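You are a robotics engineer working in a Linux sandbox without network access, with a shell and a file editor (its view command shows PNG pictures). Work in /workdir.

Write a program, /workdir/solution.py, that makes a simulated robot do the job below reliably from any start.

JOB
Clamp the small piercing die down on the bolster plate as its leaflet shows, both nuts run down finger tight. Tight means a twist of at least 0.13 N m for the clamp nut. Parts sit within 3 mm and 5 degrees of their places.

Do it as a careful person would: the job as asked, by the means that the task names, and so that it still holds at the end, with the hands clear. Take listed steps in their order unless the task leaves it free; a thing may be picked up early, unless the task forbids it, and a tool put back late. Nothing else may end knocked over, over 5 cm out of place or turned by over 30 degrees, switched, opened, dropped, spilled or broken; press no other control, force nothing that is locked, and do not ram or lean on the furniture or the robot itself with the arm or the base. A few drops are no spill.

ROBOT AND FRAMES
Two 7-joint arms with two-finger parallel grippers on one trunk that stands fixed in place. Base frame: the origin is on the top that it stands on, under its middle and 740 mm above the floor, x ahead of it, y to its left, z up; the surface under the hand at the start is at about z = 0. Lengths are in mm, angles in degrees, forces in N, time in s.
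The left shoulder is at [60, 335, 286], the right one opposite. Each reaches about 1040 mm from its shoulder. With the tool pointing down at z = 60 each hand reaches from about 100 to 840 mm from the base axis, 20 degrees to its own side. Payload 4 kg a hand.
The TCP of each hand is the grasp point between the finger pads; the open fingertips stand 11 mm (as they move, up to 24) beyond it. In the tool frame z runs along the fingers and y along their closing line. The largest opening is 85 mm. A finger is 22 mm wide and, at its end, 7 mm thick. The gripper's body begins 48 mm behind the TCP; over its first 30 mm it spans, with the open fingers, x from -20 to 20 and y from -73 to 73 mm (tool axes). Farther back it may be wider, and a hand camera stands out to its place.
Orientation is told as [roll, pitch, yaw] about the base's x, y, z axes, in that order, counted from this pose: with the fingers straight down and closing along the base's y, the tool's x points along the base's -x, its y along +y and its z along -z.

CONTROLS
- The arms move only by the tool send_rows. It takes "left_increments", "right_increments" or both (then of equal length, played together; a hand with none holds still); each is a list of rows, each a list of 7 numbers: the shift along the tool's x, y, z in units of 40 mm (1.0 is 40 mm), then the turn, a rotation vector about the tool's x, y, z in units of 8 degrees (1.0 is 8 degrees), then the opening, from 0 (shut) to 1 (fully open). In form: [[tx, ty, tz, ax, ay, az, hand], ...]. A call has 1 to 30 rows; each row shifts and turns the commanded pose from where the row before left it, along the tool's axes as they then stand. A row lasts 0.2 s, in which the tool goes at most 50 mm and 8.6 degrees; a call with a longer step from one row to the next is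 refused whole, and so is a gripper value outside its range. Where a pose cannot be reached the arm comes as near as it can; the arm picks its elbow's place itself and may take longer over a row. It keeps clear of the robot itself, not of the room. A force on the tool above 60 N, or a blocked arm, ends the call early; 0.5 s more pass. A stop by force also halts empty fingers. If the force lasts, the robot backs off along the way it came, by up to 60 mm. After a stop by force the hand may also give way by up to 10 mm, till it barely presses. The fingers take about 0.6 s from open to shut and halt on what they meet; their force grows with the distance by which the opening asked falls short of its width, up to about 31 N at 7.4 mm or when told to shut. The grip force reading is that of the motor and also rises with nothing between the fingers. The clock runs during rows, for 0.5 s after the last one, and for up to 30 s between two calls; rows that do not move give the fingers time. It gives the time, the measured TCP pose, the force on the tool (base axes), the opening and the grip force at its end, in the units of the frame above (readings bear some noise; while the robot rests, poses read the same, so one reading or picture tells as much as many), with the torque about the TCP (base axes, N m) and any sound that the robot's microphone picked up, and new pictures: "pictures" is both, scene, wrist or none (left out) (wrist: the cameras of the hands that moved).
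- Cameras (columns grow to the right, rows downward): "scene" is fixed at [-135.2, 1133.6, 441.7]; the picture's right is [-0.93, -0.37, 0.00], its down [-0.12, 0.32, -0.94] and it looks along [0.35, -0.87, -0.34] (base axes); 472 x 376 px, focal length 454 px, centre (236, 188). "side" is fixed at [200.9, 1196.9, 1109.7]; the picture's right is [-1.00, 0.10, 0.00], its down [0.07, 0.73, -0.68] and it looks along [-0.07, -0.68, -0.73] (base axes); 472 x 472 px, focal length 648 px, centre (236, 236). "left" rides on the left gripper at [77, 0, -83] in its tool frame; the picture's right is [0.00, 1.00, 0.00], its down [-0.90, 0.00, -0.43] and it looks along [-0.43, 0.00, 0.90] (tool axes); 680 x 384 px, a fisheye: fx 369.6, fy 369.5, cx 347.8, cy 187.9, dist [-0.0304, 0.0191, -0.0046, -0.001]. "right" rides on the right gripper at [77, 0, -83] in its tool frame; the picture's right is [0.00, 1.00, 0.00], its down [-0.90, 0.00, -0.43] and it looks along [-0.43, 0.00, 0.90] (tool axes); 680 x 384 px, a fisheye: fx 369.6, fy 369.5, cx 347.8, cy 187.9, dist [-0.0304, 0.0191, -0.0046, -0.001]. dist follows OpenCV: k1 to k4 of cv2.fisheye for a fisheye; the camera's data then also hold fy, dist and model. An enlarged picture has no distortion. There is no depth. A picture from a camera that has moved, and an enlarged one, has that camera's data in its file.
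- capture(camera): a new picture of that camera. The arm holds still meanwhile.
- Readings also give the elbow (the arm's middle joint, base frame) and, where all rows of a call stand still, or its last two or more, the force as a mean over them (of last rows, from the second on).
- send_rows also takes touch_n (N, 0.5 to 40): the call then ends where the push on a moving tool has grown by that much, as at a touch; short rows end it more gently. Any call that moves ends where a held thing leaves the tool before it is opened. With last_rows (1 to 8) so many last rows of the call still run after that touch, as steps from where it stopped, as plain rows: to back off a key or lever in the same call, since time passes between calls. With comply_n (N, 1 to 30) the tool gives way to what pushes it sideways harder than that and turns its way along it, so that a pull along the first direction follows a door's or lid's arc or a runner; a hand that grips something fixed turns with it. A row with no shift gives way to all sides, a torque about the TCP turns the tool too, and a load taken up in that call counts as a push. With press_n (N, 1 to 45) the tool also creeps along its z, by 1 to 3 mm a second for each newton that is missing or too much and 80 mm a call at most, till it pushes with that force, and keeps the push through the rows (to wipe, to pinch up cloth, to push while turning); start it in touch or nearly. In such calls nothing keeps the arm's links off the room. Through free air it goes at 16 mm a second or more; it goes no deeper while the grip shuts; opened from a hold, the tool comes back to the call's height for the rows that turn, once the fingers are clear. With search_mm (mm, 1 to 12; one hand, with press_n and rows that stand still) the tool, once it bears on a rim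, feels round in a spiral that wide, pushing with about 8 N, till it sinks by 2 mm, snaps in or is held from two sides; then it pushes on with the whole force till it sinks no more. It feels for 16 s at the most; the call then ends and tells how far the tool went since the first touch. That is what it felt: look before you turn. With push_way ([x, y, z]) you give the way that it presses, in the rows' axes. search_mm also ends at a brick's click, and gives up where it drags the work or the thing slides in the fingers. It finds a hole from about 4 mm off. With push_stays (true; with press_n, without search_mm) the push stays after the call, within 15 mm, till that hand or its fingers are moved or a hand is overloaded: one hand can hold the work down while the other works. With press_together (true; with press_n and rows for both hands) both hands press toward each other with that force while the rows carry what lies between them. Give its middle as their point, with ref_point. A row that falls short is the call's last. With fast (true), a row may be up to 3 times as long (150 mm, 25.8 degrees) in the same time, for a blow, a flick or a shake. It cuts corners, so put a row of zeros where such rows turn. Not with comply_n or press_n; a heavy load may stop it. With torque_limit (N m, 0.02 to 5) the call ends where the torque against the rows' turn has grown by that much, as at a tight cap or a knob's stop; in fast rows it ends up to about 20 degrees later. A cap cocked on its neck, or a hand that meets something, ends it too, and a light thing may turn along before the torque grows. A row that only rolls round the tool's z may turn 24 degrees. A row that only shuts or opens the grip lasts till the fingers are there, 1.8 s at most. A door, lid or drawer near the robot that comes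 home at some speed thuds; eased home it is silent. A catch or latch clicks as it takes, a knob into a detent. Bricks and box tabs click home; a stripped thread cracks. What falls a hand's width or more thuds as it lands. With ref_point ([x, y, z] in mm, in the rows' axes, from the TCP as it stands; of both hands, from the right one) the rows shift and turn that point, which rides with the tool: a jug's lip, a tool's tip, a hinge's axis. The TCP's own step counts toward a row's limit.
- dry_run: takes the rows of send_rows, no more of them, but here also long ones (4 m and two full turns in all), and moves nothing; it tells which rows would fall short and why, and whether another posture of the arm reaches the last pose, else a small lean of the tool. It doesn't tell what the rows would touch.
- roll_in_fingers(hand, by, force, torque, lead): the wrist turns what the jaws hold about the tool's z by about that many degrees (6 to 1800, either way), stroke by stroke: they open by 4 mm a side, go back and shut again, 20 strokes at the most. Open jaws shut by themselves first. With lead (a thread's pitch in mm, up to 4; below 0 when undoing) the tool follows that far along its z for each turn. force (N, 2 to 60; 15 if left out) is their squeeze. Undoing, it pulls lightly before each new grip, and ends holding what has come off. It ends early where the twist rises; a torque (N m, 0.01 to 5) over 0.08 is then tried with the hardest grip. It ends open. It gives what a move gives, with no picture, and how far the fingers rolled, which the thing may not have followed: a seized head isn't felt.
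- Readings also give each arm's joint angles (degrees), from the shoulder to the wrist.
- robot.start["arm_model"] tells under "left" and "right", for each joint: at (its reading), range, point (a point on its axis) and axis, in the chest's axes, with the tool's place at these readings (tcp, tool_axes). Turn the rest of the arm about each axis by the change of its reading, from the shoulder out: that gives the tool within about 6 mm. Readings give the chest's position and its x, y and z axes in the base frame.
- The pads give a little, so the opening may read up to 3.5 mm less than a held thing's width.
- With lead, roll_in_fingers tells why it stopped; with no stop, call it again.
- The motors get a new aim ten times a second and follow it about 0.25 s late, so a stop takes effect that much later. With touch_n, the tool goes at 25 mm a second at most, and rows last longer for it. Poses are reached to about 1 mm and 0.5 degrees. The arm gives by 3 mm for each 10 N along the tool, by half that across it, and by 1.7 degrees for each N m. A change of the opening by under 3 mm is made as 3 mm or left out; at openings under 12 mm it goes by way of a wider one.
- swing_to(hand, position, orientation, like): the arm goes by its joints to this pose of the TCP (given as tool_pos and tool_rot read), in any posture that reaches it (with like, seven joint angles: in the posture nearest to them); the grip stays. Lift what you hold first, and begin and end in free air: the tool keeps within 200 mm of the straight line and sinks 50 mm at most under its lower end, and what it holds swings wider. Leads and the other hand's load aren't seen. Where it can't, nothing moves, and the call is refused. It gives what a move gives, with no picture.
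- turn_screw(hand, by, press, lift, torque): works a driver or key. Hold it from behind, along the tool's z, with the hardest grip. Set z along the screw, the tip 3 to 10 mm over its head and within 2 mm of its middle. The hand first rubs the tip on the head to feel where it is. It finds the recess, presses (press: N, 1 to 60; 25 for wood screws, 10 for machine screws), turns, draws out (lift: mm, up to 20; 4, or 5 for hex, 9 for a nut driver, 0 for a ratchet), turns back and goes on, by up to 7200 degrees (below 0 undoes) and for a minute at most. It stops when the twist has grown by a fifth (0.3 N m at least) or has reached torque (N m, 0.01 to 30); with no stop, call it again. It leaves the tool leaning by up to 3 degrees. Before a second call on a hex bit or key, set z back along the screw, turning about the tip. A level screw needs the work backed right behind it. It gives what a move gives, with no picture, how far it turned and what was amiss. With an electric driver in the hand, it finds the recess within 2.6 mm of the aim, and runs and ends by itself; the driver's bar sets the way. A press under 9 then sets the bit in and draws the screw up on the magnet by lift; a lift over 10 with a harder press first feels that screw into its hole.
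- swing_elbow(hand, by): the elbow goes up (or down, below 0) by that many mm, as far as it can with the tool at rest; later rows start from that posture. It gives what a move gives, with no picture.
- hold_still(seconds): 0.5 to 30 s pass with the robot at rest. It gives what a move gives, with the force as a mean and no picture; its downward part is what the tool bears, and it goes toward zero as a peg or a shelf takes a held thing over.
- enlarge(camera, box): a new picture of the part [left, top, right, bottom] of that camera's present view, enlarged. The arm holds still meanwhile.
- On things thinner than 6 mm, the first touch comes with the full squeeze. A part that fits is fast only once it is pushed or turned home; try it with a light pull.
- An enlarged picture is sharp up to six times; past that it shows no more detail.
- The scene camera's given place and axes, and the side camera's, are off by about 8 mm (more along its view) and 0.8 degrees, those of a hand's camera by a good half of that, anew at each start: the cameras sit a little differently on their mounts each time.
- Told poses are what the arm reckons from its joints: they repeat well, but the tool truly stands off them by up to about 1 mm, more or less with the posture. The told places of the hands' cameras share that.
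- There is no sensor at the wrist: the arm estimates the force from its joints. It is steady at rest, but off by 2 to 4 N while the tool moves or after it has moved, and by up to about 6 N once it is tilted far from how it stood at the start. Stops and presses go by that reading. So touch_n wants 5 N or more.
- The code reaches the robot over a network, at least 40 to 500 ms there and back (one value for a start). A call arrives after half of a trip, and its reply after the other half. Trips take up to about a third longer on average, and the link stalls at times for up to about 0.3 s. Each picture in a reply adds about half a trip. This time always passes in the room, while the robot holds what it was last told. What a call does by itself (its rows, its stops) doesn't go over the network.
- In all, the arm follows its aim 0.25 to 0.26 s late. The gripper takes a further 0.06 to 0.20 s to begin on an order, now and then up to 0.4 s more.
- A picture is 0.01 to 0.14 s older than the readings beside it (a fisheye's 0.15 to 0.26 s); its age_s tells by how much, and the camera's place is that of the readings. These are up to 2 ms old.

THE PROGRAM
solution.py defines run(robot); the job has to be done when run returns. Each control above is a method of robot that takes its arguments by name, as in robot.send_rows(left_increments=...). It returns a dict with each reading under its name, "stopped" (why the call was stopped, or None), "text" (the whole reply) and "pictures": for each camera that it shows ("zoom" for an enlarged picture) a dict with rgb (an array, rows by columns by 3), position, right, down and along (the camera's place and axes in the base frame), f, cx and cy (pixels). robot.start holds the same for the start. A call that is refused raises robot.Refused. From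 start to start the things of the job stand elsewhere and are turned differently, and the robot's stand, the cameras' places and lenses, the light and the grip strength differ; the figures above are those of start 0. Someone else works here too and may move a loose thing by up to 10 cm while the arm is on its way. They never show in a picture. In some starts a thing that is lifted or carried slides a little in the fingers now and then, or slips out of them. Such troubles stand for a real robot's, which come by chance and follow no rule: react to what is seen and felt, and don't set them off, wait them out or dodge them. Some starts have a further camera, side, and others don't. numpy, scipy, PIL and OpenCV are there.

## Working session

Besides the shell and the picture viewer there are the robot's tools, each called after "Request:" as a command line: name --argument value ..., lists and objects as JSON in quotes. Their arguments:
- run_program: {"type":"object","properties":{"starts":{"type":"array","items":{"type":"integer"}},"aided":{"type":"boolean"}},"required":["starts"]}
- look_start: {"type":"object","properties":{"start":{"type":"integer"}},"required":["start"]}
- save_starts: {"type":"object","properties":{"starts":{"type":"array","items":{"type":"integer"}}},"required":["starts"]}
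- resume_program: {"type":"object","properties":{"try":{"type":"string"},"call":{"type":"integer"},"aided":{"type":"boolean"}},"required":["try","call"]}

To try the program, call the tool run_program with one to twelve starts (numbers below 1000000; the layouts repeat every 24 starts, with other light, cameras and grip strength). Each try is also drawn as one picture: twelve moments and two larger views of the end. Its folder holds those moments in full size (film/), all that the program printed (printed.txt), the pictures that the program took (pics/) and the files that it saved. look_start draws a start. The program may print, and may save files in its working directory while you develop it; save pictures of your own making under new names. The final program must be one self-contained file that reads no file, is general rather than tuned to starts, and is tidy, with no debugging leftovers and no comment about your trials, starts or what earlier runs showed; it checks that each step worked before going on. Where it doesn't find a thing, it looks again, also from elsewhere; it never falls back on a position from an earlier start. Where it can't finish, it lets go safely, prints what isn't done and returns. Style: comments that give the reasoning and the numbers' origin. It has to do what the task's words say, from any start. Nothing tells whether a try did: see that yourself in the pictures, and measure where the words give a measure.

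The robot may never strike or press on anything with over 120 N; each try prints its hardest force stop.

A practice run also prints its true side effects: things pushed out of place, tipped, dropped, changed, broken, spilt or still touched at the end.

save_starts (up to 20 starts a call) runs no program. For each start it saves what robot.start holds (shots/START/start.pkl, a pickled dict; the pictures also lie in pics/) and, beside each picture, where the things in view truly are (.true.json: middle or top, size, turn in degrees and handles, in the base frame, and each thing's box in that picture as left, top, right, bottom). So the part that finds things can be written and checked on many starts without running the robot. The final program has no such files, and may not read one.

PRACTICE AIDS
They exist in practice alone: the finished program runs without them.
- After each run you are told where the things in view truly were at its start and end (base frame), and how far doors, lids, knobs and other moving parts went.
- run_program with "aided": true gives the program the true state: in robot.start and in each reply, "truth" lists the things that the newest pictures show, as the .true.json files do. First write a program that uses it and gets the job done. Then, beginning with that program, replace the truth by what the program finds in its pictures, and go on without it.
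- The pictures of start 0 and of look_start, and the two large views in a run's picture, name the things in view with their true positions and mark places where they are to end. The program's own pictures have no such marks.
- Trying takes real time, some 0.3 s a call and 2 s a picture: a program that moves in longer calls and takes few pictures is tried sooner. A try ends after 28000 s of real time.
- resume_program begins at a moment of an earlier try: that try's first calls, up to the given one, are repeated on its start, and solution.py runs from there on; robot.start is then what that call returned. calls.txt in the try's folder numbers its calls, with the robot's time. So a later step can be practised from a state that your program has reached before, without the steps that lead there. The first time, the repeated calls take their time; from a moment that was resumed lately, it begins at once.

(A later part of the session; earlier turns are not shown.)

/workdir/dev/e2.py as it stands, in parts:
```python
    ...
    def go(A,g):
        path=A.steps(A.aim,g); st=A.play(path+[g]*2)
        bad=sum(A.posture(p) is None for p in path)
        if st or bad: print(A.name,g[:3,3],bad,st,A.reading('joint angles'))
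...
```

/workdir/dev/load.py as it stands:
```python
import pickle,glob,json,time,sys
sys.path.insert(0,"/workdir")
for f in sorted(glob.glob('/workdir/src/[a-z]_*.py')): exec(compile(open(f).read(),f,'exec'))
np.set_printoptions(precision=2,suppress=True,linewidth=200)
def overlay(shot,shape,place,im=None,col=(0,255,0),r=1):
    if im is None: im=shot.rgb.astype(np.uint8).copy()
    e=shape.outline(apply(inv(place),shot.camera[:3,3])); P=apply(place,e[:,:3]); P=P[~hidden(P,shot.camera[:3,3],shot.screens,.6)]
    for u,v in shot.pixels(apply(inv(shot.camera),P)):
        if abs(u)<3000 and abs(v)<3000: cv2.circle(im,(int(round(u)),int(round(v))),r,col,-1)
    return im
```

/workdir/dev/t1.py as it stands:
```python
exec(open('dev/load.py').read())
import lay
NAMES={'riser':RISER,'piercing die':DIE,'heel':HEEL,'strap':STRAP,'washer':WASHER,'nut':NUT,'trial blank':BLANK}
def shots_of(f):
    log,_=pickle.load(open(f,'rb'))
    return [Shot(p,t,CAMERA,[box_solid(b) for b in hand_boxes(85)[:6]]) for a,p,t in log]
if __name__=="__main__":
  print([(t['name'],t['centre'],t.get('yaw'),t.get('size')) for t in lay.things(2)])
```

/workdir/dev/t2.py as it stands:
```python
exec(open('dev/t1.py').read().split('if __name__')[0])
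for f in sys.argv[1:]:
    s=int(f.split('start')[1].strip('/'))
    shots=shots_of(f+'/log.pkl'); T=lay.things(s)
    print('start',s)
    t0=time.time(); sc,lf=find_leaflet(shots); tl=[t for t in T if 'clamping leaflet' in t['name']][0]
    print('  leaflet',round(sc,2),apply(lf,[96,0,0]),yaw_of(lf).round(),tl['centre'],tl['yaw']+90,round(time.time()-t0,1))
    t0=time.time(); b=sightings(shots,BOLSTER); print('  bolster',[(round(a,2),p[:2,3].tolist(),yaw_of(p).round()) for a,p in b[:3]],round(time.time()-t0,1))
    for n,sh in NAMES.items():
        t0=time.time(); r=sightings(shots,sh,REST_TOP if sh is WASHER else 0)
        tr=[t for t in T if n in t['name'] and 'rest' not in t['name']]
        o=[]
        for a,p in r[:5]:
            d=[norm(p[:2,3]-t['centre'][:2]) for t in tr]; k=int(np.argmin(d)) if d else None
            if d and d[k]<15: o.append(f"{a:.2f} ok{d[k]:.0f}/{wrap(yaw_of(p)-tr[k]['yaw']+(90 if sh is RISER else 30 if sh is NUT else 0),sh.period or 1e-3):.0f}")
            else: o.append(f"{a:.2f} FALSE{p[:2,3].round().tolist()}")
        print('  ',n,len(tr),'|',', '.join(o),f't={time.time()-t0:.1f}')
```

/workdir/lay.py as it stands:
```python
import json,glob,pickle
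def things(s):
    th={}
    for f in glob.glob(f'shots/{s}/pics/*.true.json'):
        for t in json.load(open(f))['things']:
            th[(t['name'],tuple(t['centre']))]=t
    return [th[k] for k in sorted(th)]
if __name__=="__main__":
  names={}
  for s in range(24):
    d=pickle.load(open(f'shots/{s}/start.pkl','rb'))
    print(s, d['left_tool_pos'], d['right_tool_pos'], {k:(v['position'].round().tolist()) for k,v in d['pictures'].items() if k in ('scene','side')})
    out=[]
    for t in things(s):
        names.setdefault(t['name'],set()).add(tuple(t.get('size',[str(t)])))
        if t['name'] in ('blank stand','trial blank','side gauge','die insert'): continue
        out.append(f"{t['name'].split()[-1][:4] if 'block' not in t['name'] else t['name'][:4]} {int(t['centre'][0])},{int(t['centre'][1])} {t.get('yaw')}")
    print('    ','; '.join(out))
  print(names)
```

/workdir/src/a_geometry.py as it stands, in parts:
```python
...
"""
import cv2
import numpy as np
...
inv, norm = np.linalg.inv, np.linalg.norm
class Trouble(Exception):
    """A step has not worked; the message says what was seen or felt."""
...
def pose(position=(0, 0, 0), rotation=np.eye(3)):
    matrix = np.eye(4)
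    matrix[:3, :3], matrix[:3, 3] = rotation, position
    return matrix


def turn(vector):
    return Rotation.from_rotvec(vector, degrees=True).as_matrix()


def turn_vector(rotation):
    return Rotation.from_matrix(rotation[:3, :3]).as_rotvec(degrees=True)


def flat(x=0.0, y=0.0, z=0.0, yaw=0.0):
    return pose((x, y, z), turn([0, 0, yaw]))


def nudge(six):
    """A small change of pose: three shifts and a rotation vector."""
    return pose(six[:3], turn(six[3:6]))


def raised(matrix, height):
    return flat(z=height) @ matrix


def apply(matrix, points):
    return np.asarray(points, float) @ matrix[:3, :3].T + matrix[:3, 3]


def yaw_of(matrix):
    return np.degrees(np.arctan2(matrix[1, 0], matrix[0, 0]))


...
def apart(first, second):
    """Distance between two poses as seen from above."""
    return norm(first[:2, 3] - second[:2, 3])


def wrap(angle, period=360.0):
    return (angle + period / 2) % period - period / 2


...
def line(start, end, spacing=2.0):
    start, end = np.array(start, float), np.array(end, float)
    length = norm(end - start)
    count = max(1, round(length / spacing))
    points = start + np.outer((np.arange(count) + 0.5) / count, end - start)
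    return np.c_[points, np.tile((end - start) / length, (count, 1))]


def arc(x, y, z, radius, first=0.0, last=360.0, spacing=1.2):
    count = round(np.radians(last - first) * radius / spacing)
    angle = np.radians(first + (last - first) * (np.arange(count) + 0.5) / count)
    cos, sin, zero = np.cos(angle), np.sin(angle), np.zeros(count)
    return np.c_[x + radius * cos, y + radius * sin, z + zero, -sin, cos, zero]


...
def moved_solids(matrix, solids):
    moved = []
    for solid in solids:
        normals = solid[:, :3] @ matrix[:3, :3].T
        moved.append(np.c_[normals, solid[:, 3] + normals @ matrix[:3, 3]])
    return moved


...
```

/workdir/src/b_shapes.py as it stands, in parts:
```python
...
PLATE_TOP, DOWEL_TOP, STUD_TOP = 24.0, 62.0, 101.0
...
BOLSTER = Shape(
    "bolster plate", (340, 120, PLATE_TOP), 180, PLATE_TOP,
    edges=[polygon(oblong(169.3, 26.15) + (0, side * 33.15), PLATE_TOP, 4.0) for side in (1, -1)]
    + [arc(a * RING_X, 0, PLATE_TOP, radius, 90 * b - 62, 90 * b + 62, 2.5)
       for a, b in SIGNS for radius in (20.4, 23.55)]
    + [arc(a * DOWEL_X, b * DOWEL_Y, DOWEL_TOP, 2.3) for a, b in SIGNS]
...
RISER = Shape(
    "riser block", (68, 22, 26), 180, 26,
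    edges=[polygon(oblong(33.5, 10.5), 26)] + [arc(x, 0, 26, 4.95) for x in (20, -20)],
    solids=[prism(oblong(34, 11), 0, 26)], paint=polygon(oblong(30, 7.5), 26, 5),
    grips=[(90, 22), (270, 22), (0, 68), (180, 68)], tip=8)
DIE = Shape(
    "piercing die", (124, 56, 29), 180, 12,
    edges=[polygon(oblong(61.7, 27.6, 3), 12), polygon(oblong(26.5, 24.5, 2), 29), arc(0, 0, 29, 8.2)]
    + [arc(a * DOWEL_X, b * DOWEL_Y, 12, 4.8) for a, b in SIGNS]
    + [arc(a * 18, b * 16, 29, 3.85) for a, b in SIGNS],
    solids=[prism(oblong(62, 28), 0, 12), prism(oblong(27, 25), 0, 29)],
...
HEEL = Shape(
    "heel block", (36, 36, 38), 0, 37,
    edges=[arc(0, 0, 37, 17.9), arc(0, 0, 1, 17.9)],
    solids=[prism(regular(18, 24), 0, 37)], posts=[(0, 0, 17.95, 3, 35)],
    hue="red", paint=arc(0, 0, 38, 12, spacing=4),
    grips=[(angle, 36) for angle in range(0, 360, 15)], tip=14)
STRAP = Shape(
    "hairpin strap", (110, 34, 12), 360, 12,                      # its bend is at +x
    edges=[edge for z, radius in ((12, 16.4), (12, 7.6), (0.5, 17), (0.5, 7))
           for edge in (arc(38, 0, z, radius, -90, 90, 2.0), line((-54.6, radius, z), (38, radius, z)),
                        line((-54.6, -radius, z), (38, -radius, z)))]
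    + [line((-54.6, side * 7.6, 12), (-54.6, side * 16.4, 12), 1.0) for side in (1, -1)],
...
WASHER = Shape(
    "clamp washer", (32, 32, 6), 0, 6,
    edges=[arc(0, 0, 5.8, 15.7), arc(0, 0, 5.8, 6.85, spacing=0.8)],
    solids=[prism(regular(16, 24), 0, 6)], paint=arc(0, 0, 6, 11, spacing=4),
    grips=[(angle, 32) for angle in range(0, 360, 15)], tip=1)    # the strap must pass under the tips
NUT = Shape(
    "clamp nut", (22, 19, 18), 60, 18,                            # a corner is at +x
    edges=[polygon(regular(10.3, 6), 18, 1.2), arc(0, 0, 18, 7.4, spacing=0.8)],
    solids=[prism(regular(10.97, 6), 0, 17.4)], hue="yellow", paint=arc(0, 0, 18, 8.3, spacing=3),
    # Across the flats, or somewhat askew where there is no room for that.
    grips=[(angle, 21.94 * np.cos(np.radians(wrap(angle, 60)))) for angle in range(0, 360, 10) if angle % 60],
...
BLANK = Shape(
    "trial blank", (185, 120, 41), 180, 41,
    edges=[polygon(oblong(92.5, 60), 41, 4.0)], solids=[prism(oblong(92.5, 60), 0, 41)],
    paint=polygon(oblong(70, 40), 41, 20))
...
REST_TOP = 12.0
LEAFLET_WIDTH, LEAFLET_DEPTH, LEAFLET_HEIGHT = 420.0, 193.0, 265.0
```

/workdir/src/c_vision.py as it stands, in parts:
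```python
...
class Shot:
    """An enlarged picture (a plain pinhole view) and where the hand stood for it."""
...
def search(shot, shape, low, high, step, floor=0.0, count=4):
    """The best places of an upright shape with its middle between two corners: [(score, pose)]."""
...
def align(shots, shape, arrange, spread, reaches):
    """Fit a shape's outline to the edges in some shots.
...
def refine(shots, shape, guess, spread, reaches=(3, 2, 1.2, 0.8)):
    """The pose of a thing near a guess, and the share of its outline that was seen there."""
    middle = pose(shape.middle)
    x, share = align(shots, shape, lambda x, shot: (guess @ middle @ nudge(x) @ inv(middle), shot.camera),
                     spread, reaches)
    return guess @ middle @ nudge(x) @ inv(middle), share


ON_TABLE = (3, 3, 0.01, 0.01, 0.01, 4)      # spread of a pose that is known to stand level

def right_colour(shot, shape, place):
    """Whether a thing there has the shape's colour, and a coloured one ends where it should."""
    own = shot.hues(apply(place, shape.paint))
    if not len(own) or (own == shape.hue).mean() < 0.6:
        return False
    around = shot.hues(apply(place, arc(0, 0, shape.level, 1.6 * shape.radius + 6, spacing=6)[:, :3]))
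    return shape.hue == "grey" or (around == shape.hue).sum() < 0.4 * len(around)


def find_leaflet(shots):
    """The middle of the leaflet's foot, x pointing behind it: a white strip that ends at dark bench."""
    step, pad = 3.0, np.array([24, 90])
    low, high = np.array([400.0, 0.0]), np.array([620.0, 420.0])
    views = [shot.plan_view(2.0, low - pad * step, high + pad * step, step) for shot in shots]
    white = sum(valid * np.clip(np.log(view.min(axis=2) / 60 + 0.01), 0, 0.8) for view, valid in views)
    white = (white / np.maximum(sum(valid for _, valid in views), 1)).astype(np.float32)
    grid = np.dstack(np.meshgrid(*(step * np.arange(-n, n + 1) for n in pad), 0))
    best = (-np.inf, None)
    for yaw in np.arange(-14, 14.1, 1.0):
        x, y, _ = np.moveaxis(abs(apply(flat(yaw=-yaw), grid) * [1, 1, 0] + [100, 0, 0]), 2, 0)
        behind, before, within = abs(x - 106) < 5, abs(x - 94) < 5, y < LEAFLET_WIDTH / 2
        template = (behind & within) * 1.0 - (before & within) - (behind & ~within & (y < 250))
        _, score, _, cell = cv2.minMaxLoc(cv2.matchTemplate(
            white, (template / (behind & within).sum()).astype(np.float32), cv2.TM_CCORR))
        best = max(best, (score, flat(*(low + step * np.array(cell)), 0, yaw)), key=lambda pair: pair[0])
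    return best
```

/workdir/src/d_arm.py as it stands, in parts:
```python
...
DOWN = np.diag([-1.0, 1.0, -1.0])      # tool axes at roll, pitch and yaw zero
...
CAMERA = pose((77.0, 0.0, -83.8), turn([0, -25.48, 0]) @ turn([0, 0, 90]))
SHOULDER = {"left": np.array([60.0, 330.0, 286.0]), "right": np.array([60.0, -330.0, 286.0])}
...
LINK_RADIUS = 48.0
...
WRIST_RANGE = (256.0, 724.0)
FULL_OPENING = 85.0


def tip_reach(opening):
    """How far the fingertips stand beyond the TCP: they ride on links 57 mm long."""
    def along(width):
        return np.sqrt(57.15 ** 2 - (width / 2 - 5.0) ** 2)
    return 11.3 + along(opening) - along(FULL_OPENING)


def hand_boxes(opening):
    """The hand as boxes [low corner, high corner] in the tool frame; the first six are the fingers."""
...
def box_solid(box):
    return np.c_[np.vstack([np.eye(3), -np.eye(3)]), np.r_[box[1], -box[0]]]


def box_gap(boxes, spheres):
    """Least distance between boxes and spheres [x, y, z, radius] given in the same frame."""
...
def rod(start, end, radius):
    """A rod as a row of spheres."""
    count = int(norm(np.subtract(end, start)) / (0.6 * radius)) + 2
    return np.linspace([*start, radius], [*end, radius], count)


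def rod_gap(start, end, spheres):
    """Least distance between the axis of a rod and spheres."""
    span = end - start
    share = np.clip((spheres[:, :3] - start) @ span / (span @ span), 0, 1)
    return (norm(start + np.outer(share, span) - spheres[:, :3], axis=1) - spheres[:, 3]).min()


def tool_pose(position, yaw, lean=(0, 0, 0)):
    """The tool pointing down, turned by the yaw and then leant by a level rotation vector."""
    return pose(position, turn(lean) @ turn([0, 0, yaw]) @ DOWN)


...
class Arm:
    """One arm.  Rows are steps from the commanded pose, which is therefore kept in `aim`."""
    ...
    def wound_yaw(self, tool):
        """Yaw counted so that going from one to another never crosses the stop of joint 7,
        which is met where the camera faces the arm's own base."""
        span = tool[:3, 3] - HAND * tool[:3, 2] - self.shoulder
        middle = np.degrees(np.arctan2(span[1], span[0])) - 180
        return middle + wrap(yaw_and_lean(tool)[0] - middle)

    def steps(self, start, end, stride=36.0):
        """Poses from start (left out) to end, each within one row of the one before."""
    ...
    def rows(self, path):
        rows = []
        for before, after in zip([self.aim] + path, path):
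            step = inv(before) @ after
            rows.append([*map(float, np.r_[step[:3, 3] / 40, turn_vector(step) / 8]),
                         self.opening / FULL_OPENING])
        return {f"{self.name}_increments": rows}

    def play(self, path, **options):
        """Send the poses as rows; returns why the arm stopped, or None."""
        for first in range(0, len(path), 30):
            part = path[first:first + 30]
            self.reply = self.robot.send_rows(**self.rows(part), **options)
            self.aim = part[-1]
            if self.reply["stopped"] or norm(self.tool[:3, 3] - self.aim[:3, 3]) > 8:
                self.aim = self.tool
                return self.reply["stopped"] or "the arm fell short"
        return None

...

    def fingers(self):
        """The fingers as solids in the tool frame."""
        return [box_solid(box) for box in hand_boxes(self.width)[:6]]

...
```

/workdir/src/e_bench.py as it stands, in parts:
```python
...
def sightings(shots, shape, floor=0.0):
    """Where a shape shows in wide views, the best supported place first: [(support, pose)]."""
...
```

Request:
run_program --starts '[27,28,29,36]' --aided true

```text
start 27: the program ran to its end; ended at 72 s after 35 calls; force stops 0; side effects: none; picture: runs/012_start27/film.png
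truly, at the start (base frame, mm): piercing die middle [121.0, 133.0, 15.0], turned 0.0 degrees; riser block middle [387.0, 438.0, 13.0], turned -154.0 degrees; heel block middle [190.0, 211.0, 19.0], turned 152.0 degrees; hairpin strap middle [187.0, 0.0, 6.0], turned 90.0 degrees; clamp washer middle [394.0, -41.0, 15.0], turned -95.0 degrees; riser block middle [242.0, 515.0, 13.0], turned 29.0 degrees; heel block middle [317.0, 587.0, 19.0], turned 147.0 degrees; hairpin strap middle [546.0, -54.0, 6.0], turned 120.0 degrees; clamp washer middle [390.0, -95.0, 15.0], turned -95.0 degrees; clamp nut middle [492.0, 44.0, 9.0], turned -82.0 degrees; clamp nut middle [223.0, -184.0, 9.0], turned -147.0 degrees; clamping leaflet middle [556.0, 304.0, 133.0], turned -85.0 degrees; washer rest middle [392.0, -68.0, 6.0], turned -95.0 degrees; trial blank middle [331.0, -305.0, 40.0], turned -90.0 degrees; blank stand middle [346.0, -305.0, 20.0], turned -90.0 degrees; die insert middle [226.0, -285.0, 7.0], turned 90.0 degrees
truly, at the end (base frame, mm): piercing die middle [121.0, 133.0, 15.0], turned 0.0 degrees; riser block middle [387.0, 438.0, 13.0], turned -154.0 degrees; heel block middle [190.0, 211.0, 19.0], turned 152.0 degrees; hairpin strap middle [187.0, 0.0, 6.0], turned 90.0 degrees; clamp washer middle [394.0, -41.0, 15.0], turned -95.0 degrees; riser block middle [242.0, 515.0, 13.0], turned 29.0 degrees; heel block middle [317.0, 587.0, 19.0], turned 147.0 degrees; hairpin strap middle [546.0, -54.0, 6.0], turned 120.0 degrees; clamp washer middle [390.0, -95.0, 15.0], turned -95.0 degrees; clamp nut middle [492.0, 44.0, 9.0], turned -82.0 degrees; clamp nut middle [223.0, -184.0, 9.0], turned -147.0 degrees; clamping leaflet middle [556.0, 304.0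, 133.0], turned -85.0 degrees; washer rest middle [392.0, -68.0, 6.0], turned -95.0 degrees

start 28: the program ran to its end; ended at 69 s after 35 calls; force stops 0; side effects: none; picture: runs/012_start28/film.png
truly, at the start (base frame, mm): piercing die middle [247.0, 548.0, 15.0], turned 19.0 degrees; riser block middle [191.0, 331.0, 13.0], turned -127.0 degrees; heel block middle [358.0, 442.0, 19.0], turned -20.0 degrees; hairpin strap middle [237.0, 120.0, 6.0], turned -68.0 degrees; clamp washer middle [315.0, -55.0, 15.0], turned -57.0 degrees; riser block middle [613.0, 490.0, 13.0], turned -83.0 degrees; heel block middle [432.0, 500.0, 19.0], turned -127.0 degrees; hairpin strap middle [429.0, -102.0, 6.0], turned 104.0 degrees; clamp washer middle [345.0, -100.0, 15.0], turned -57.0 degrees; clamp nut middle [260.0, 23.0, 9.0], turned -9.0 degrees; clamp nut middle [190.0, 214.0, 9.0], turned -123.0 degrees; light switch rocker middle [735.0, 500.0, 503.0], turned to 7.0 degrees (shut -7.0, open 7.0); washer rest middle [330.0, -78.0, 6.0], turned -57.0 degrees; clamping leaflet middle [565.0, 238.0, 133.0], turned -91.0 degrees; trial blank middle [331.0, -255.0, 40.0], turned -90.0 degrees; blank stand middle [346.0, -255.0, 20.0], turned -90.0 degrees
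truly, at the end (base frame, mm): piercing die middle [247.0, 548.0, 15.0], turned 19.0 degrees; riser block middle [191.0, 331.0, 13.0], turned -127.0 degrees; heel block middle [358.0, 442.0, 19.0], turned -20.0 degrees; hairpin strap middle [237.0, 120.0, 6.0], turned -68.0 degrees; clamp washer middle [315.0, -55.0, 15.0], turned -57.0 degrees; riser block middle [613.0, 490.0, 13.0], turned -83.0 degrees; heel block middle [432.0, 500.0, 19.0], turned -127.0 degrees; hairpin strap middle [429.0, -102.0, 6.0], turned 104.0 degrees; clamp washer middle [345.0, -100.0, 15.0], turned -57.0 degrees; clamp nut middle [260.0, 23.0, 9.0], turned -9.0 degrees; clamp nut middle [190.0, 214.0, 9.0], turned -123.0 degrees; clamping leaflet middle [565.0, 238.0, 133.0], turned -91.0 degrees
truly, parts that move: light switch rocker turns from -7 (shut) to 7 (open) degrees: 7 at the start, 7 to 7 on the way, 7 at the end

start 29: the program ran to its end; ended at 81 s after 35 calls; force stops 0; side effects: none; picture: runs/012_start29/film.png
truly, at the start (base frame, mm): piercing die middle [239.0, 542.0, 15.0], turned -173.0 degrees; riser block middle [446.0, 352.0, 13.0], turned -42.0 degrees; heel block middle [441.0, 497.0, 19.0], turned 72.0 degrees; hairpin strap middle [185.0, -112.0, 6.0], turned -107.0 degrees; clamp washer middle [358.0, -6.0, 15.0], turned -94.0 degrees; riser block middle [185.0, 394.0, 13.0], turned -164.0 degrees; heel block middle [609.0, 498.0, 19.0], turned 163.0 degrees; hairpin strap middle [196.0, 23.0, 6.0], turned -27.0 degrees; clamp washer middle [354.0, -60.0, 15.0], turned -94.0 degrees; clamp nut middle [452.0, 256.0, 9.0], turned -67.0 degrees; clamp nut middle [167.0, 234.0, 9.0], turned -171.0 degrees; washer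 rest middle [356.0, -33.0, 6.0], turned -94.0 degrees; clamping leaflet middle [612.0, 101.0, 133.0], turned -94.0 degrees; light switch rocker middle [735.0, 500.0, 503.0], turned to 7.0 degrees (shut -7.0, open 7.0); trial blank middle [331.0, -255.0, 40.0], turned -90.0 degrees; blank stand middle [346.0, -255.0, 20.0], turned -90.0 degrees
truly, at the end (base frame, mm): piercing die middle [239.0, 542.0, 15.0], turned -173.0 degrees; riser block middle [446.0, 352.0, 13.0], turned -42.0 degrees; heel block middle [441.0, 497.0, 19.0], turned 72.0 degrees; hairpin strap middle [185.0, -112.0, 6.0], turned -107.0 degrees; clamp washer middle [358.0, -6.0, 15.0], turned -94.0 degrees; riser block middle [185.0, 394.0, 13.0], turned -164.0 degrees; heel block middle [609.0, 498.0, 19.0], turned 163.0 degrees; hairpin strap middle [196.0, 23.0, 6.0], turned -27.0 degrees; clamp washer middle [354.0, -60.0, 15.0], turned -94.0 degrees; clamp nut middle [452.0, 256.0, 9.0], turned -67.0 degrees; clamp nut middle [167.0, 234.0, 9.0], turned -171.0 degrees; clamping leaflet middle [612.0, 101.0, 133.0], turned -94.0 degrees; washer rest middle [356.0, -33.0, 6.0], turned -94.0 degrees
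truly, parts that move: light switch rocker turns from -7 (shut) to 7 (open) degrees: 7 at the start, 7 to 7 on the way, 7 at the end

start 36: the program ran to its end; ended at 73 s after 35 calls; force stops 0; side effects: none; picture: runs/012_start36/film.png
truly, at the start (base frame, mm): piercing die middle [307.0, 494.0, 15.0], turned -107.0 degrees; riser block middle [152.0, 254.0, 13.0], turned 137.0 degrees; heel block middle [429.0, 654.0, 19.0], turned 119.0 degrees; hairpin strap middle [146.0, -2.0, 6.0], turned 89.0 degrees; clamp washer middle [293.0, -71.0, 15.0], turned -65.0 degrees; riser block middle [411.0, 547.0, 13.0], turned 124.0 degrees; heel block middle [388.0, 448.0, 19.0], turned 0.0 degrees; hairpin strap middle [235.0, 241.0, 6.0], turned -104.0 degrees; clamp washer middle [316.0, -120.0, 15.0], turned -65.0 degrees; clamp nut middle [423.0, 107.0, 9.0], turned 51.0 degrees; clamp nut middle [98.0, -45.0, 9.0], turned 177.0 degrees; clamping leaflet middle [564.0, 327.0, 133.0], turned -89.0 degrees; washer rest middle [305.0, -95.0, 6.0], turned -65.0 degrees; light switch rocker middle [735.0, 500.0, 503.0], turned to 7.0 degrees (shut -7.0, open 7.0); trial blank middle [331.0, -255.0, 40.0], turned -90.0 degrees; blank stand middle [346.0, -255.0, 20.0], turned -90.0 degrees
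truly, at the end (base frame, mm): piercing die middle [307.0, 494.0, 15.0], turned -107.0 degrees; riser block middle [152.0, 254.0, 13.0], turned 137.0 degrees; heel block middle [429.0, 654.0, 19.0], turned 119.0 degrees; hairpin strap middle [146.0, -2.0, 6.0], turned 89.0 degrees; clamp washer middle [293.0, -71.0, 15.0], turned -65.0 degrees; riser block middle [411.0, 547.0, 13.0], turned 124.0 degrees; heel block middle [388.0, 448.0, 19.0], turned 0.0 degrees; hairpin strap middle [235.0, 241.0, 6.0], turned -104.0 degrees; clamp washer middle [316.0, -120.0, 15.0], turned -65.0 degrees; clamp nut middle [423.0, 107.0, 9.0], turned 51.0 degrees; clamp nut middle [98.0, -45.0, 9.0], turned 177.0 degrees; clamping leaflet middle [564.0, 327.0, 133.0], turned -89.0 degrees
truly, parts that move: light switch rocker turns from -7 (shut) to 7 (open) degrees: 7 at the start, 7 to 7 on the way, 7 at the end
```

```bash
cd /workdir
cat >> src/c_vision.py <<'E'
def calibrate(shots, guess):
    """The camera's place on the hand and the bolster's pose, from views of it at several yaws.

    An error of the mount turns with the hand, an error of the bolster's pose does not.
    Returns both and the share of the outline that fits them.
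    """
    finds = [search(shot, BOLSTER, guess[:2, 3] - 24, guess[:2, 3] + 24, 2.0, count=1)[0][1] for shot in shots]
    yaw = yaw_of(guess) + np.median([wrap(yaw_of(find) - yaw_of(guess), 180) for find in finds])
    guess = flat(*np.mean(finds, axis=0)[:2, 3], 0, yaw)
    spread = (4, 4, 4, 0.6, 0.6, 0.6) + (3, 3, 0.3, 0.1, 0.1, 1.5)      # the bench top is at z = 0
    x, share = align(shots, BOLSTER, lambda x, shot: (guess @ nudge(x[6:]), shot.tool @ CAMERA @ nudge(x[:6])),
                     spread, (9, 7, 5, 4, 3, 2, 1.2, 0.8))
    return CAMERA @ nudge(x[:6]), guess @ nudge(x[6:]), share


E
python3 - <<'E'
s=open('/workdir/src/c_vision.py').read()
s=s.replace("    return best\n\ndef calibrate","    return best\n\n\ndef calibrate")
open('/workdir/src/c_vision.py','w').write(s)
E
cat > dev/t4.py <<'E'
exec(open('dev/t1.py').read().split('if __name__')[0])
F=[box_solid(b) for b in hand_boxes(85)[:6]]
for f in sys.argv[1:]:
    s=int(f.split('start')[1].strip('/')); log,(B,cal)=pickle.load(open(f+'/log.pkl','rb')); T=lay.things(s%24)
    M={}
    for arm in ('left','right'):
        shots=[Shot(p,t,CAMERA,F) for a,p,t in cal if a==arm]
        t0=time.time(); m,b,share=calibrate(shots,B); M[arm]=m
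        d=inv(CAMERA)@m
        print(s,arm,np.r_[d[:3,3],turn_vector(d)],b[:3,3],turn_vector(b),round(share,2),round(time.time()-t0,1))
        for sh in shots: sh.mount=m
        print('    per view',[ (refine([sh],BOLSTER,b,(1,1,.01,.01,.01,.3),(1.2,.8))[0][:2,3]-b[:2,3]).round(2).tolist() for sh in shots])
        cv2.imwrite(f'pics/cal{s}{arm}.png',np.hstack([overlay(sh,BOLSTER,b) for sh in shots[:2]])[...,::-1])
    shots=[Shot(p,t,M[a],F) for a,p,t in log]
    for n,sh in NAMES.items():
        r=sightings(shots,sh,REST_TOP if sh is WASHER else 0)
        tr=[t for t in T if n in t['name'] and 'rest' not in t['name']]
        o=[]
        for a,p in r[:len(tr)+1]:
            d=[norm(p[:2,3]-t['centre'][:2]) for t in tr]; k=int(np.argmin(d)) if d else None
            if d and d[k]<15: o.append(f"{a:.2f} ok{d[k]:.0f}/{wrap(yaw_of(p)-tr[k]['yaw']+(90 if sh is RISER else 30 if sh is NUT else 0),sh.period or 1e-3):.0f}")
            else: o.append(f"{a:.2f} FALSE{p[:2,3].round().tolist()}")
        print('  ',n,len(tr),'|',', '.join(o),end=';')
    print()
E
python3 dev/t4.py runs/012_start*
```

```text
27 left [1.19 0.52 2.56 0.3  0.21 0.23] [345.5 168.6  -0. ] [-0.12  0.04 89.84] 0.85 3.0
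    per view [[0.01, 0.21], [0.18, 0.07], [-0.0, -0.2], [-0.09, 0.06]]
27 right [-1.94 -3.19  1.75  0.03  0.09 -0.19] [346.24 169.79   0.02] [-0.04 -0.04 89.97] 0.89 3.0
    per view [[0.02, -0.05], [0.03, 0.05], [0.01, -0.15], [-0.02, 0.05]]
   riser 2 | 1.22 ok2/-1, 1.19 ok2/-2, 0.64 FALSE[508.0, -298.0];   piercing die 1 | 0.92 ok1/0;   heel 2 | 1.27 ok1/-0, 1.26 ok2/-0, 0.64 FALSE[218.0, 188.0];   strap 2 | 1.12 ok9/1, 1.11 ok1/-1, 0.62 FALSE[462.0, 446.0];   washer 2 | 1.28 ok1/0, 1.28 ok1/0;   nut 2 | 1.24 ok0/-0, 1.18 ok0/4;   trial blank 1 | 1.17 ok2/0, 0.81 FALSE[348.0, 244.0];
28 left [-0.07  3.66  3.43  0.09 -0.09  0.1 ] [346.45 219.67   0.01] [-0.06 -0.07 89.76] 0.89 3.3
    per view [[-0.05, -0.04], [0.02, 0.09], [0.06, -0.02], [0.01, -0.08]]
28 right [-3.08 -6.32 -7.68 -0.28 -0.3   0.02] [346.24 220.12  -0.02] [-0.07 -0.1  89.89] 0.87 3.4
    per view [[0.22, -0.43], [-0.13, -0.13], [-0.06, 0.18], [0.02, 0.06]]
   riser 2 | 1.24 ok1/-1, 0.93 ok2/-2, 0.63 FALSE[510.0, -196.0];   piercing die 1 | 1.03 ok2/1;   heel 2 | 1.28 ok2/-0, 1.27 ok1/-0;   strap 2 | 1.18 ok0/-1, 1.15 ok2/1, 0.70 FALSE[484.0, 104.0];   washer 2 | 1.29 ok1/0, 1.28 ok1/0, 0.75 FALSE[262.0, 24.0];   nut 2 | 1.20 ok0/2, 1.17 ok1/3, 0.97 FALSE[542.0, 330.0];   trial blank 0 | 1.22 FALSE[332.0, -255.0];
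29 left [ 0.43  0.2  -0.98  0.03 -0.13 -0.28] [344.79 220.28  -0.01] [ 0.06  0.05 90.18] 0.88 3.2
    per view [[-0.06, 0.14], [0.09, 0.12], [0.08, -0.06], [-0.01, -0.14]]
29 right [-1.34 -2.29 -0.51  0.16  0.3  -0.01] [346.37 219.28  -0.  ] [-0.1  -0.01 89.83] 0.85 2.7
    per view [[0.07, -0.08], [-0.11, -0.12], [-0.12, 0.27], [0.01, 0.07]]
   riser 2 | 1.22 ok2/-1, 1.21 ok1/-2, 0.65 FALSE[508.0, -252.0];   piercing die 1 | 1.06 ok3/-0;   heel 2 | 1.28 ok3/0, 0.98 ok2/-0;   strap 2 | 1.14 ok7/-1, 1.13 ok9/0, 0.61 FALSE[343.0, -161.0];   washer 2 | 1.29 ok3/0, 1.29 ok2/0;   nut 2 | 1.23 ok0/-2, 1.21 ok1/-0, 0.66 FALSE[179.0, 248.0];   trial blank 1 | 1.21 ok3/0, 0.80 FALSE[346.0, 150.0];
36 left [-1.96 -3.    6.41  0.41 -0.17  0.13] [345.97 220.21   0.02] [ 0.05 -0.11 89.93] 0.87 3.0
    per view [[0.06, 0.11], [0.06, -0.05], [-0.07, -0.05], [-0.1, 0.31]]
36 right [-0.74 -0.1   3.61 -0.31 -0.04  0.17] [345.63 219.9    0.03] [-0.01 -0.06 90.1 ] 0.9 3.1
    per view [[-0.04, -0.06], [-0.02, 0.06], [0.06, 0.09], [0.04, -0.08]]
   riser 2 | 1.24 ok1/-1, 1.23 ok1/0, 0.65 FALSE[509.0, -250.0];   piercing die 1 | 0.92 ok1/0;   heel 2 | 1.26 ok0/0, 1.25 ok1/0;   strap 2 | 1.15 ok1/1, 1.11 ok0/-2, 0.62 FALSE[344.0, -160.0];   washer 2 | 1.29 ok0/0, 1.29 ok1/0;   nut 2 | 1.22 ok1/2, 1.17 ok1/3, 0.65 FALSE[116.0, -45.0];   trial blank 1 | 1.21 ok1/0, 0.82 FALSE[349.0, 291.0];
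```

```bash
cd /workdir && python3 - <<'E'
s=open('src/d_arm.py').read()
old=s[s.index("    def play(self, path, **options):"):s.index("    def fingers(self):")]
new='''    def take(self, reply):
        """Note a reply after which the commanded pose is not known."""
        self.reply = reply
        self.aim = self.tool

    def play(self, path, **options):
        """Send the poses as rows; returns why the arm stopped, or None."""
        for first in range(0, len(path), 30):
            part = path[first:first + 30]
            self.take(self.robot.send_rows(**self.rows(part), **options))
            error = inv(self.tool) @ part[-1]
            if self.reply["stopped"] or norm(error[:3, 3]) > 10:
                return self.reply["stopped"] or "the arm fell short"
            # Most of what is missing is sag, which the next move should make up for;
            # the rest is friction in the joints, which turns with the way they go.
            self.aim = self.tool @ nudge(0.3 * np.r_[error[:3, 3], turn_vector(error)])
        return None

    def move(self, goal, stride=36.0, **options):
        return self.play(self.steps(self.aim, goal, stride) + [goal], **options)

    def home_in(self, goal):
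        """Small moves till the measured pose is the goal, to the joints' play of 0.3 mm."""
        for _ in range(4):
            error = inv(self.tool) @ goal
            if norm(error[:3, 3]) < 0.3 and norm(turn_vector(error)) < 0.2:
                return
            self.move(goal)

    def lower(self, goal, force=TOUCH, **options):
        """Go to a pose by feel; returns why the arm stopped before it, or None."""
        return self.move(goal, stride=5.0, touch_n=force, **options)

    def can_follow(self, path):
        """The robot's own word on a path: it knows its joints and its body."""
        some = [path[k] for k in np.unique(np.linspace(0, len(path) - 1, 30).astype(int))]
        return not self.robot.dry_run(**self.rows(some)).get(f"{self.name} hand would fall short")

    def set_opening(self, opening):
        self.opening = float(np.clip(opening, 0, FULL_OPENING))
        self.play([self.aim] * 3)

'''
s=s.replace(old,new)
s=s.replace("FULL_OPENING = 85.0\n","FULL_OPENING = 85.0\nTOUCH = 8.0                            # N; the force reading wanders by up to 6 N on the move\n")
open('src/d_arm.py','w').write(s)

s=open('src/c_vision.py').read()
s=s.replace('''def right_colour(''','''def best_fit(shots, shape, guess, spread=ON_TABLE, reaches=(3, 2, 1.2, 0.8)):
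    """Like refine, but a strap is also tried end for end, and with its outer bend where the inner was."""
    guesses = [guess]
    if shape is STRAP:
        guesses = [guess @ flat(shift, yaw=yaw) for shift in (0, 9, -9) for yaw in (0, 180)]
    return max((refine(shots, shape, guess, spread, reaches) for guess in guesses), key=lambda fit: fit[1])


def right_colour(''')
open('src/c_vision.py','w').write(s)
E
cat > src/e_bench.py <<'E'
# ---------------------------------------------------------------- the bench

# Where parts may lie: the bench top, short of the wall and of the next job.
BENCH_LOW, BENCH_HIGH = np.array([-40.0, -300.0]), np.array([720.0, 740.0])
WALL_BEHIND = 385.0                    # from the middle of the bolster, which is bolted to the bench
# The robot's camera pole (foot, bracket, leaning tube) and the columns of its arms.
ROBOT_BODY = np.vstack(
    [np.c_[arc(0, 0, 40, 50, spacing=5)[:, :3], np.full(63, 3.0)], rod((0, 0, 40), (0, 0, 80), 36),
     rod((-5, 0, 100), (-180, 0, 800), 22)]
    + [rod((-120, y, 90), (65, y, 90), 11) for y in (-25, -8, 8, 25)]
    + [rod((*shoulder[:2], 0), (*shoulder[:2], 300), 49) for shoulder in SHOULDER.values()])
# Grid of the search in a wide view, and the least score that a true find has there.
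WIDE_SEARCH = {RISER: (1.5, 0.6), DIE: (2.0, 0.45), HEEL: (1.5, 0.55), STRAP: (2.0, 0.5),
               WASHER: (1.5, 0.65), NUT: (1.0, 0.55), BOLSTER: (3.0, 0.3), BLANK: (3.0, 0.5)}


def sightings(shots, shape, floor=0.0):
    """Where a shape shows in wide views, the best supported place first: [(support, pose)]."""
    step, least = WIDE_SEARCH[shape]
    finds = []
    for shot in shots:
        middle = shot.tool[:2, 3]
        low, high = np.maximum(middle - 330, BENCH_LOW - 60), np.minimum(middle + 330, BENCH_HIGH)
        finds += [(score, place) for score, place in search(shot, shape, low, high, step, floor, 8)
                  if score > least and right_colour(shot, shape, place)]
    finds.sort(key=lambda find: -find[0])
    places = []
    for score, place in finds:
        if all(apart(place, other) > max(16, 0.8 * shape.size[1]) for _, other in places):
            # A print or a reflection does not lie at the same spot in a second view.
            again = [other_score for other_score, other in finds if apart(place, other) < 12]
            places.append((score + 0.3 * sum(again[1:2]), place))
    return sorted(places, key=lambda find: -find[0])


class Thing:
    """A shape at a pose."""

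    def __init__(self, shape, place):
        self.shape, self.place = shape, place

    def covers(self, point, margin=0.0):
        return (abs(apply(inv(self.place), point)[:2]) < self.shape.size[:2] / 2 + margin).all()

    def seen_at(self, place):
        """Take a new pose; of those that look alike, the one nearest to the old pose."""
        change = yaw_of(inv(self.place) @ place)
        self.place = place @ flat(yaw=(wrap(change, self.shape.period) if self.shape.period else 0) - change)


class Bench:
    """What is known to stand where."""

    def __init__(self):
        self.bolster = None              # a Thing
        self.leaflet = None              # the pose of its foot
        self.others = []                 # Things that are no part of the job
        self.loose, self.mounted = [], []

    def tall(self):
        """Spheres for all that rises above the carrying height."""
        spheres = [ROBOT_BODY]
        if self.bolster:
            spheres.append([[self.bolster.place[0, 3] + WALL_BEHIND + 1e5, 0, 0, 1e5]])
        if self.leaflet is not None:
            # Its face and its two sides; the radius of 8 mm is the doubt about its place.
            half, rods = LEAFLET_WIDTH / 2, []
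            for x, _, z in np.linspace(0, [LEAFLET_DEPTH, 0, LEAFLET_HEIGHT], 25):
                rods += [line((x, -half, z), (x, half, z), 12)]
                rods += [line((x, y, -1), (x, y, z + 6), 12) for y in (half, -half)]
            points = apply(self.leaflet, np.vstack(rods)[:, :3])
            spheres.append(np.c_[points, np.full(len(points), 8.0)])
        return np.vstack(spheres)

    def spheres(self, without=None):
        """Spheres for everything but one thing."""
        things = [self.bolster] + self.others + self.loose + self.mounted
        posts = [rod(*apply(self.bolster.place, [(x, y, bottom), (x, y, top + 3 - radius)]), radius)
                 for x, y, radius, bottom, top in BOLSTER.posts]
        return np.vstack([self.tall()] + posts
                         + [thing.shape.spheres(thing.place) for thing in things if thing is not without])

    def taken(self, place):
        """Whether a pose on the bench top lies within something that is known to be there."""
        point = place[:3, 3]
        if self.leaflet is not None:
            x, y, _ = apply(inv(self.leaflet), point)
            if x > 0 and abs(y) < LEAFLET_WIDTH / 2:
                return True
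        return any(thing.covers(point) for thing in [self.bolster] + self.others + self.loose)

    def screens(self, without=None):
        """The solids of the bolster and what is on it."""
        return [solid for thing in [self.bolster] + self.mounted if thing is not without
                for solid in moved_solids(thing.place, thing.shape.solids)]


E
cat > src/f_plan.py <<'E'
# ---------------------------------------------------------------- planning

OVER_ALL = 305.0                       # TCP height at which the fingertips clear the leaflet
PARK = {"left": tool_pose((150, 670, OVER_ALL), -105), "right": tool_pose((290, -540, OVER_ALL), -150)}
CARRY = STUD_TOP + 22                  # nothing in the hand travels lower than this
PLAY = 10.0                            # the fingers open this much wider than what they take


class Grip:
    """A way to hold a shape: `pose` is the tool's in the shape's frame."""

    def __init__(self, shape, direction, width, lean):
        # The tool leans about its closing line, so the pads stay flat on the thing.  Its axis goes
        # through the middle of what the pads cover; the fingers' lowest corner is at `shape.tip`.
        rotation = turn([0, 0, direction - 90]) @ turn([0, lean, 0]) @ DOWN
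        middle = (shape.tip + shape.height) / 2
        self.depth = (middle - shape.tip - 11 * abs(rotation[2, 0])) / abs(rotation[2, 2])
        # A nut taken askew turns till its flats lie on the pads.
        self.askew = wrap(direction - 30, 60) if shape is NUT else 0
        self.width = shape.size[1] if self.askew else width
        self.pose = pose((0, 0, middle) + (self.depth - tip_reach(self.width)) * rotation[:, 2], rotation)
        self.opening, self.lean = width + PLAY, lean
        self.cost = abs(lean) / 10 + abs(self.askew) / 8


def grips_of(shape):
    grips = [Grip(shape, direction, width, lean) for direction, width in shape.grips
             for lean in (0, 10, -10, 20, -20, 26, -26, 35, -35)]
    return sorted((grip for grip in grips if grip.depth >= 0), key=lambda grip: grip.cost)


def alike(shape, place):
    """The poses that are as good as this one."""
    period = 30 if shape is NUT else shape.period or 30
    return [place @ flat(yaw=yaw) for yaw in range(0, 360, period)]


def hand_gap(tool, boxes, spheres):
    """Least distance from boxes in the tool frame to spheres."""
    near = spheres[norm(spheres[:, :3] - apply(tool, (0, 0, -130)), axis=1) - spheres[:, 3] < 230]
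    return box_gap(boxes, np.c_[apply(inv(tool), near[:, :3]), near[:, 3]])


class Planner:
    """Chooses arms, grips and routes that keep clear of what is on the bench."""

    def __init__(self, bench, arms):
        self.bench, self.arms = bench, arms
        self.active = None               # the arm that is not parked
        self.failed = []                 # (arm, tool pose) that were tried in vain

    def parked_other(self, arm):
        other = next(other for other in self.arms if other is not arm)
        elbow, wrist, _ = other.posture(PARK[other.name])
        return np.vstack([rod(other.shoulder, elbow, LINK_RADIUS), rod(elbow, wrist, LINK_RADIUS),
                          rod(wrist, PARK[other.name][:3, 3], 60)])

    @staticmethod
    def room(arm, tool, boxes, spheres):
        """(Room round hand and forearm, strain) at a pose; no room if it is out of reach."""
        posture = arm.posture(tool)
        if posture is None:
            return -np.inf, 0.0
        elbow, wrist, strain = posture
        high = spheres[spheres[:, 2] + spheres[:, 3] > 200]
        links = min(rod_gap(elbow, wrist, high), rod_gap(wrist, wrist + 140 * tool[:3, 2], high))
        return min(hand_gap(tool, boxes, spheres), links - LINK_RADIUS), strain

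    def effort(self, arm, place, grip, spheres):
        """How hard it is to come straight down to a grip on a thing at that place; inf if it can't be."""
        tool, boxes = place @ grip.pose, hand_boxes(grip.opening)
        if any(arm is tried and norm(tool[:3, 3] - there[:3, 3]) < 10 and norm(turn_vector(inv(tool) @ there)) < 5
               for tried, there in self.failed):
            return np.inf
        spheres = spheres[spheres[:, 2] + spheres[:, 3] > place[2, 3] + 0.5]    # the fingers end above its foot
        worst = 0.0
        for height in (0, 30, 60, max(90, CARRY - place[2, 3])):
            gap, strain = self.room(arm, raised(tool, height), boxes, spheres)
            if gap < 1.0:
                return np.inf
            worst = max(worst, strain + max(0, 8 - gap) / 2)
        return worst

    def transfer(self, thing, targets, upright=False):
        """The easiest (cost, arm, grip, target) that takes a thing to one of the targets."""
        best, spheres = (np.inf, None, None, None), self.bench.spheres(without=thing)
        for arm in sorted(self.arms, key=lambda arm: arm is not self.active):
            around = np.vstack([spheres, self.parked_other(arm)])
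            for grip in grips_of(thing.shape):
                cost = grip.cost + 0.5 * (arm is not self.active)
                if cost >= best[0] or (upright and grip.lean):
                    continue
                cost += self.effort(arm, thing.place, grip, around)
                for target in targets:
                    if cost < best[0]:
                        total = cost + self.effort(arm, target, grip, around)
                        best = (total, arm, grip, target) if total < best[0] else best
        return best

    def free_spots(self, thing):
        """Places in the open middle of the bench to set a thing down, the roomiest first."""
        spheres = self.bench.spheres(without=thing)
        spheres = spheres[spheres[:, 2] - spheres[:, 3] < CARRY]
        grid = [np.array([x, y, 0.0]) for x in range(180, 560, 20) for y in range(-100, 620, 20)]
        room = [(norm(spheres[:, :2] - point[:2], axis=1) - spheres[:, 3]).min() for point in grid]
        spots = []
        for index in np.argsort(room)[::-1]:
            spot = pose(grid[index])
            if room[index] > thing.shape.radius + 15 and not self.bench.taken(spot) \
                    and all(apart(spot, other) > 80 for other in spots):
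                spots.append(spot)
        return spots

    def by_way_of_bench(self, thing, targets, upright):
        """Where no one grip serves both ends: a transfer to a free spot from which one does."""
        start, best = thing.place, (np.inf, None, None, None)
        for spot in self.free_spots(thing)[:6]:
            for stop in (spot @ flat(yaw=yaw) for yaw in range(0, 360, 45)):
                thing.place = stop
                onward = self.transfer(thing, targets, upright)[0]
                thing.place = start
                if onward < best[0]:
                    cost, *rest = self.transfer(thing, [stop])
                    best = (cost + onward, *rest) if cost + onward < best[0] else best
            if best[1]:
                break
        return best

    def route(self, arm, goal):
        """Poses from where the arm is to a goal; both are at the carrying height or above."""
        boxes = hand_boxes(arm.width if arm.load else max(arm.width, arm.opening))
        if arm.load:
            shape, held = arm.load
            corners = apply(held, list(itertools.product(*shape.box[0].T)))
            boxes = np.vstack([boxes, [[corners.min(axis=0), corners.max(axis=0)]]])
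        spheres = np.vstack([self.bench.tall(), self.parked_other(arm)])
        start = arm.aim
        # A wide berth on the way, or what the ends allow.
        gaps = [self.room(arm, end, boxes, spheres)[0] for end in (start, goal)]
        least = min([25.0] + [gap - 2 for gap in gaps if gap > -np.inf])
        halfway = (arm.wound_yaw(start) + arm.wound_yaw(goal)) / 2
        side = np.sign(arm.shoulder[1])
        for via in (None, (330, 260 * side), (330, 100), (330, 520 * side), (230, 100 * side)):
            for height in (0, 190, 240, OVER_ALL, OVER_ALL + 45):
                first, last = (raised(end, max(0, height - end[2, 3])) for end in (start, goal))
                middle = [tool_pose((*via, max(first[2, 3], last[2, 3])), halfway)] if via else []
                corners = [start, first] + middle + [last, goal]
                path = [step for a, b in zip(corners, corners[1:]) if not np.allclose(a, b)
                        for step in arm.steps(a, b)]
                if all(self.room(arm, step, boxes, spheres)[0] >= least for step in path[1:]):
                    return path + [goal]
        raise Trouble(f"no clear way for the {arm.name} arm")


E
sed -i 's/^import cv2$/import itertools\n\nimport cv2/' src/a_geometry.py
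cat > dev/t5.py <<'E'
exec(open('dev/t1.py').read().split('if __name__')[0])
class Rob: pass
SEATS=[(RISER,flat(36,0,24,90)),(RISER,flat(-36,0,24,90)),(DIE,flat(0,0,50)),(HEEL,flat(140,0,24)),(HEEL,flat(-140,0,24)),(STRAP,flat(102,0,62)),(STRAP,flat(-102,0,62,180)),(WASHER,flat(82,0,74)),(WASHER,flat(-82,0,74)),(NUT,flat(82,0,80)),(NUT,flat(-82,0,80))]
def world(s):
    rob=Rob(); rob.start=pickle.load(open(f'shots/{s}/start.pkl','rb')); arms=[Arm(rob,n) for n in ('left','right')]
    T=lay.things(s); b=Bench()
    sc=rob.start['pictures']['scene']['position']
    bl=[t for t in T if t['name']=='blank stand']
    return rob,arms,T,b,bl,sc
if __name__=="__main__":
  for s in range(24):
    rob,arms,T,b,bl,sc=world(s); print(s,sc.round(),[t['centre'][:2] for t in bl],[t['centre'] for t in T if 'switch' in t['name']])
E
python3 dev/t5.py
```

```text
0 [-135. 1134.  442.] [[296.0, -255.0]] []
1 [  1. 923. 558.] [[346.0, -305.0]] []
2 [ -88.  -20. 1104.] [[296.0, -305.0]] []
3 [ 382. -685.  510.] [[346.0, -305.0]] []
4 [-106.  979.  455.] [] [[734.0, 500.0, 503.0]]
5 [  -1. 1376.  582.] [[346.0, -255.0]] [[734.0, 500.0, 503.0]]
6 [  84. 1066.  449.] [] []
7 [-695.  968.  544.] [[346.0, -255.0]] [[734.0, 500.0, 503.0]]
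8 [-104. 1000.  560.] [[346.0, -255.0]] []
9 [-287. -366.  421.] [[346.0, -255.0]] [[734.0, 500.0, 503.0]]
10 [  -5. 1018.  523.] [[346.0, -255.0]] [[734.0, 500.0, 503.0]]
11 [ 101. 1176.  368.] [[346.0, -255.0]] []
12 [ 537. -578.  357.] [] []
13 [ -66. 1459.  598.] [] []
14 [ 554. -590.  582.] [] [[685.0, 450.0, 503.0]]
15 [ 252. 1052.  471.] [[346.0, -255.0]] [[734.0, 500.0, 503.0]]
16 [-525. 1181.  500.] [[296.0, -305.0]] [[684.0, 450.0, 503.0]]
17 [-201. -415.  527.] [[346.0, -255.0]] []
18 [-601. 1198.  523.] [[296.0, -305.0]] [[684.0, 450.0, 503.0]]
19 [-208.  961.  572.] [[346.0, -255.0]] [[735.0, 500.0, 503.0]]
20 [-13. 976. 498.] [] []
21 [-244. -488.  563.] [] []
22 [ 510. 1041.  548.] [[346.0, -255.0]] []
23 [-312. 1348.  408.] [[346.0, -255.0]] [[734.0, 500.0, 503.0]]
```

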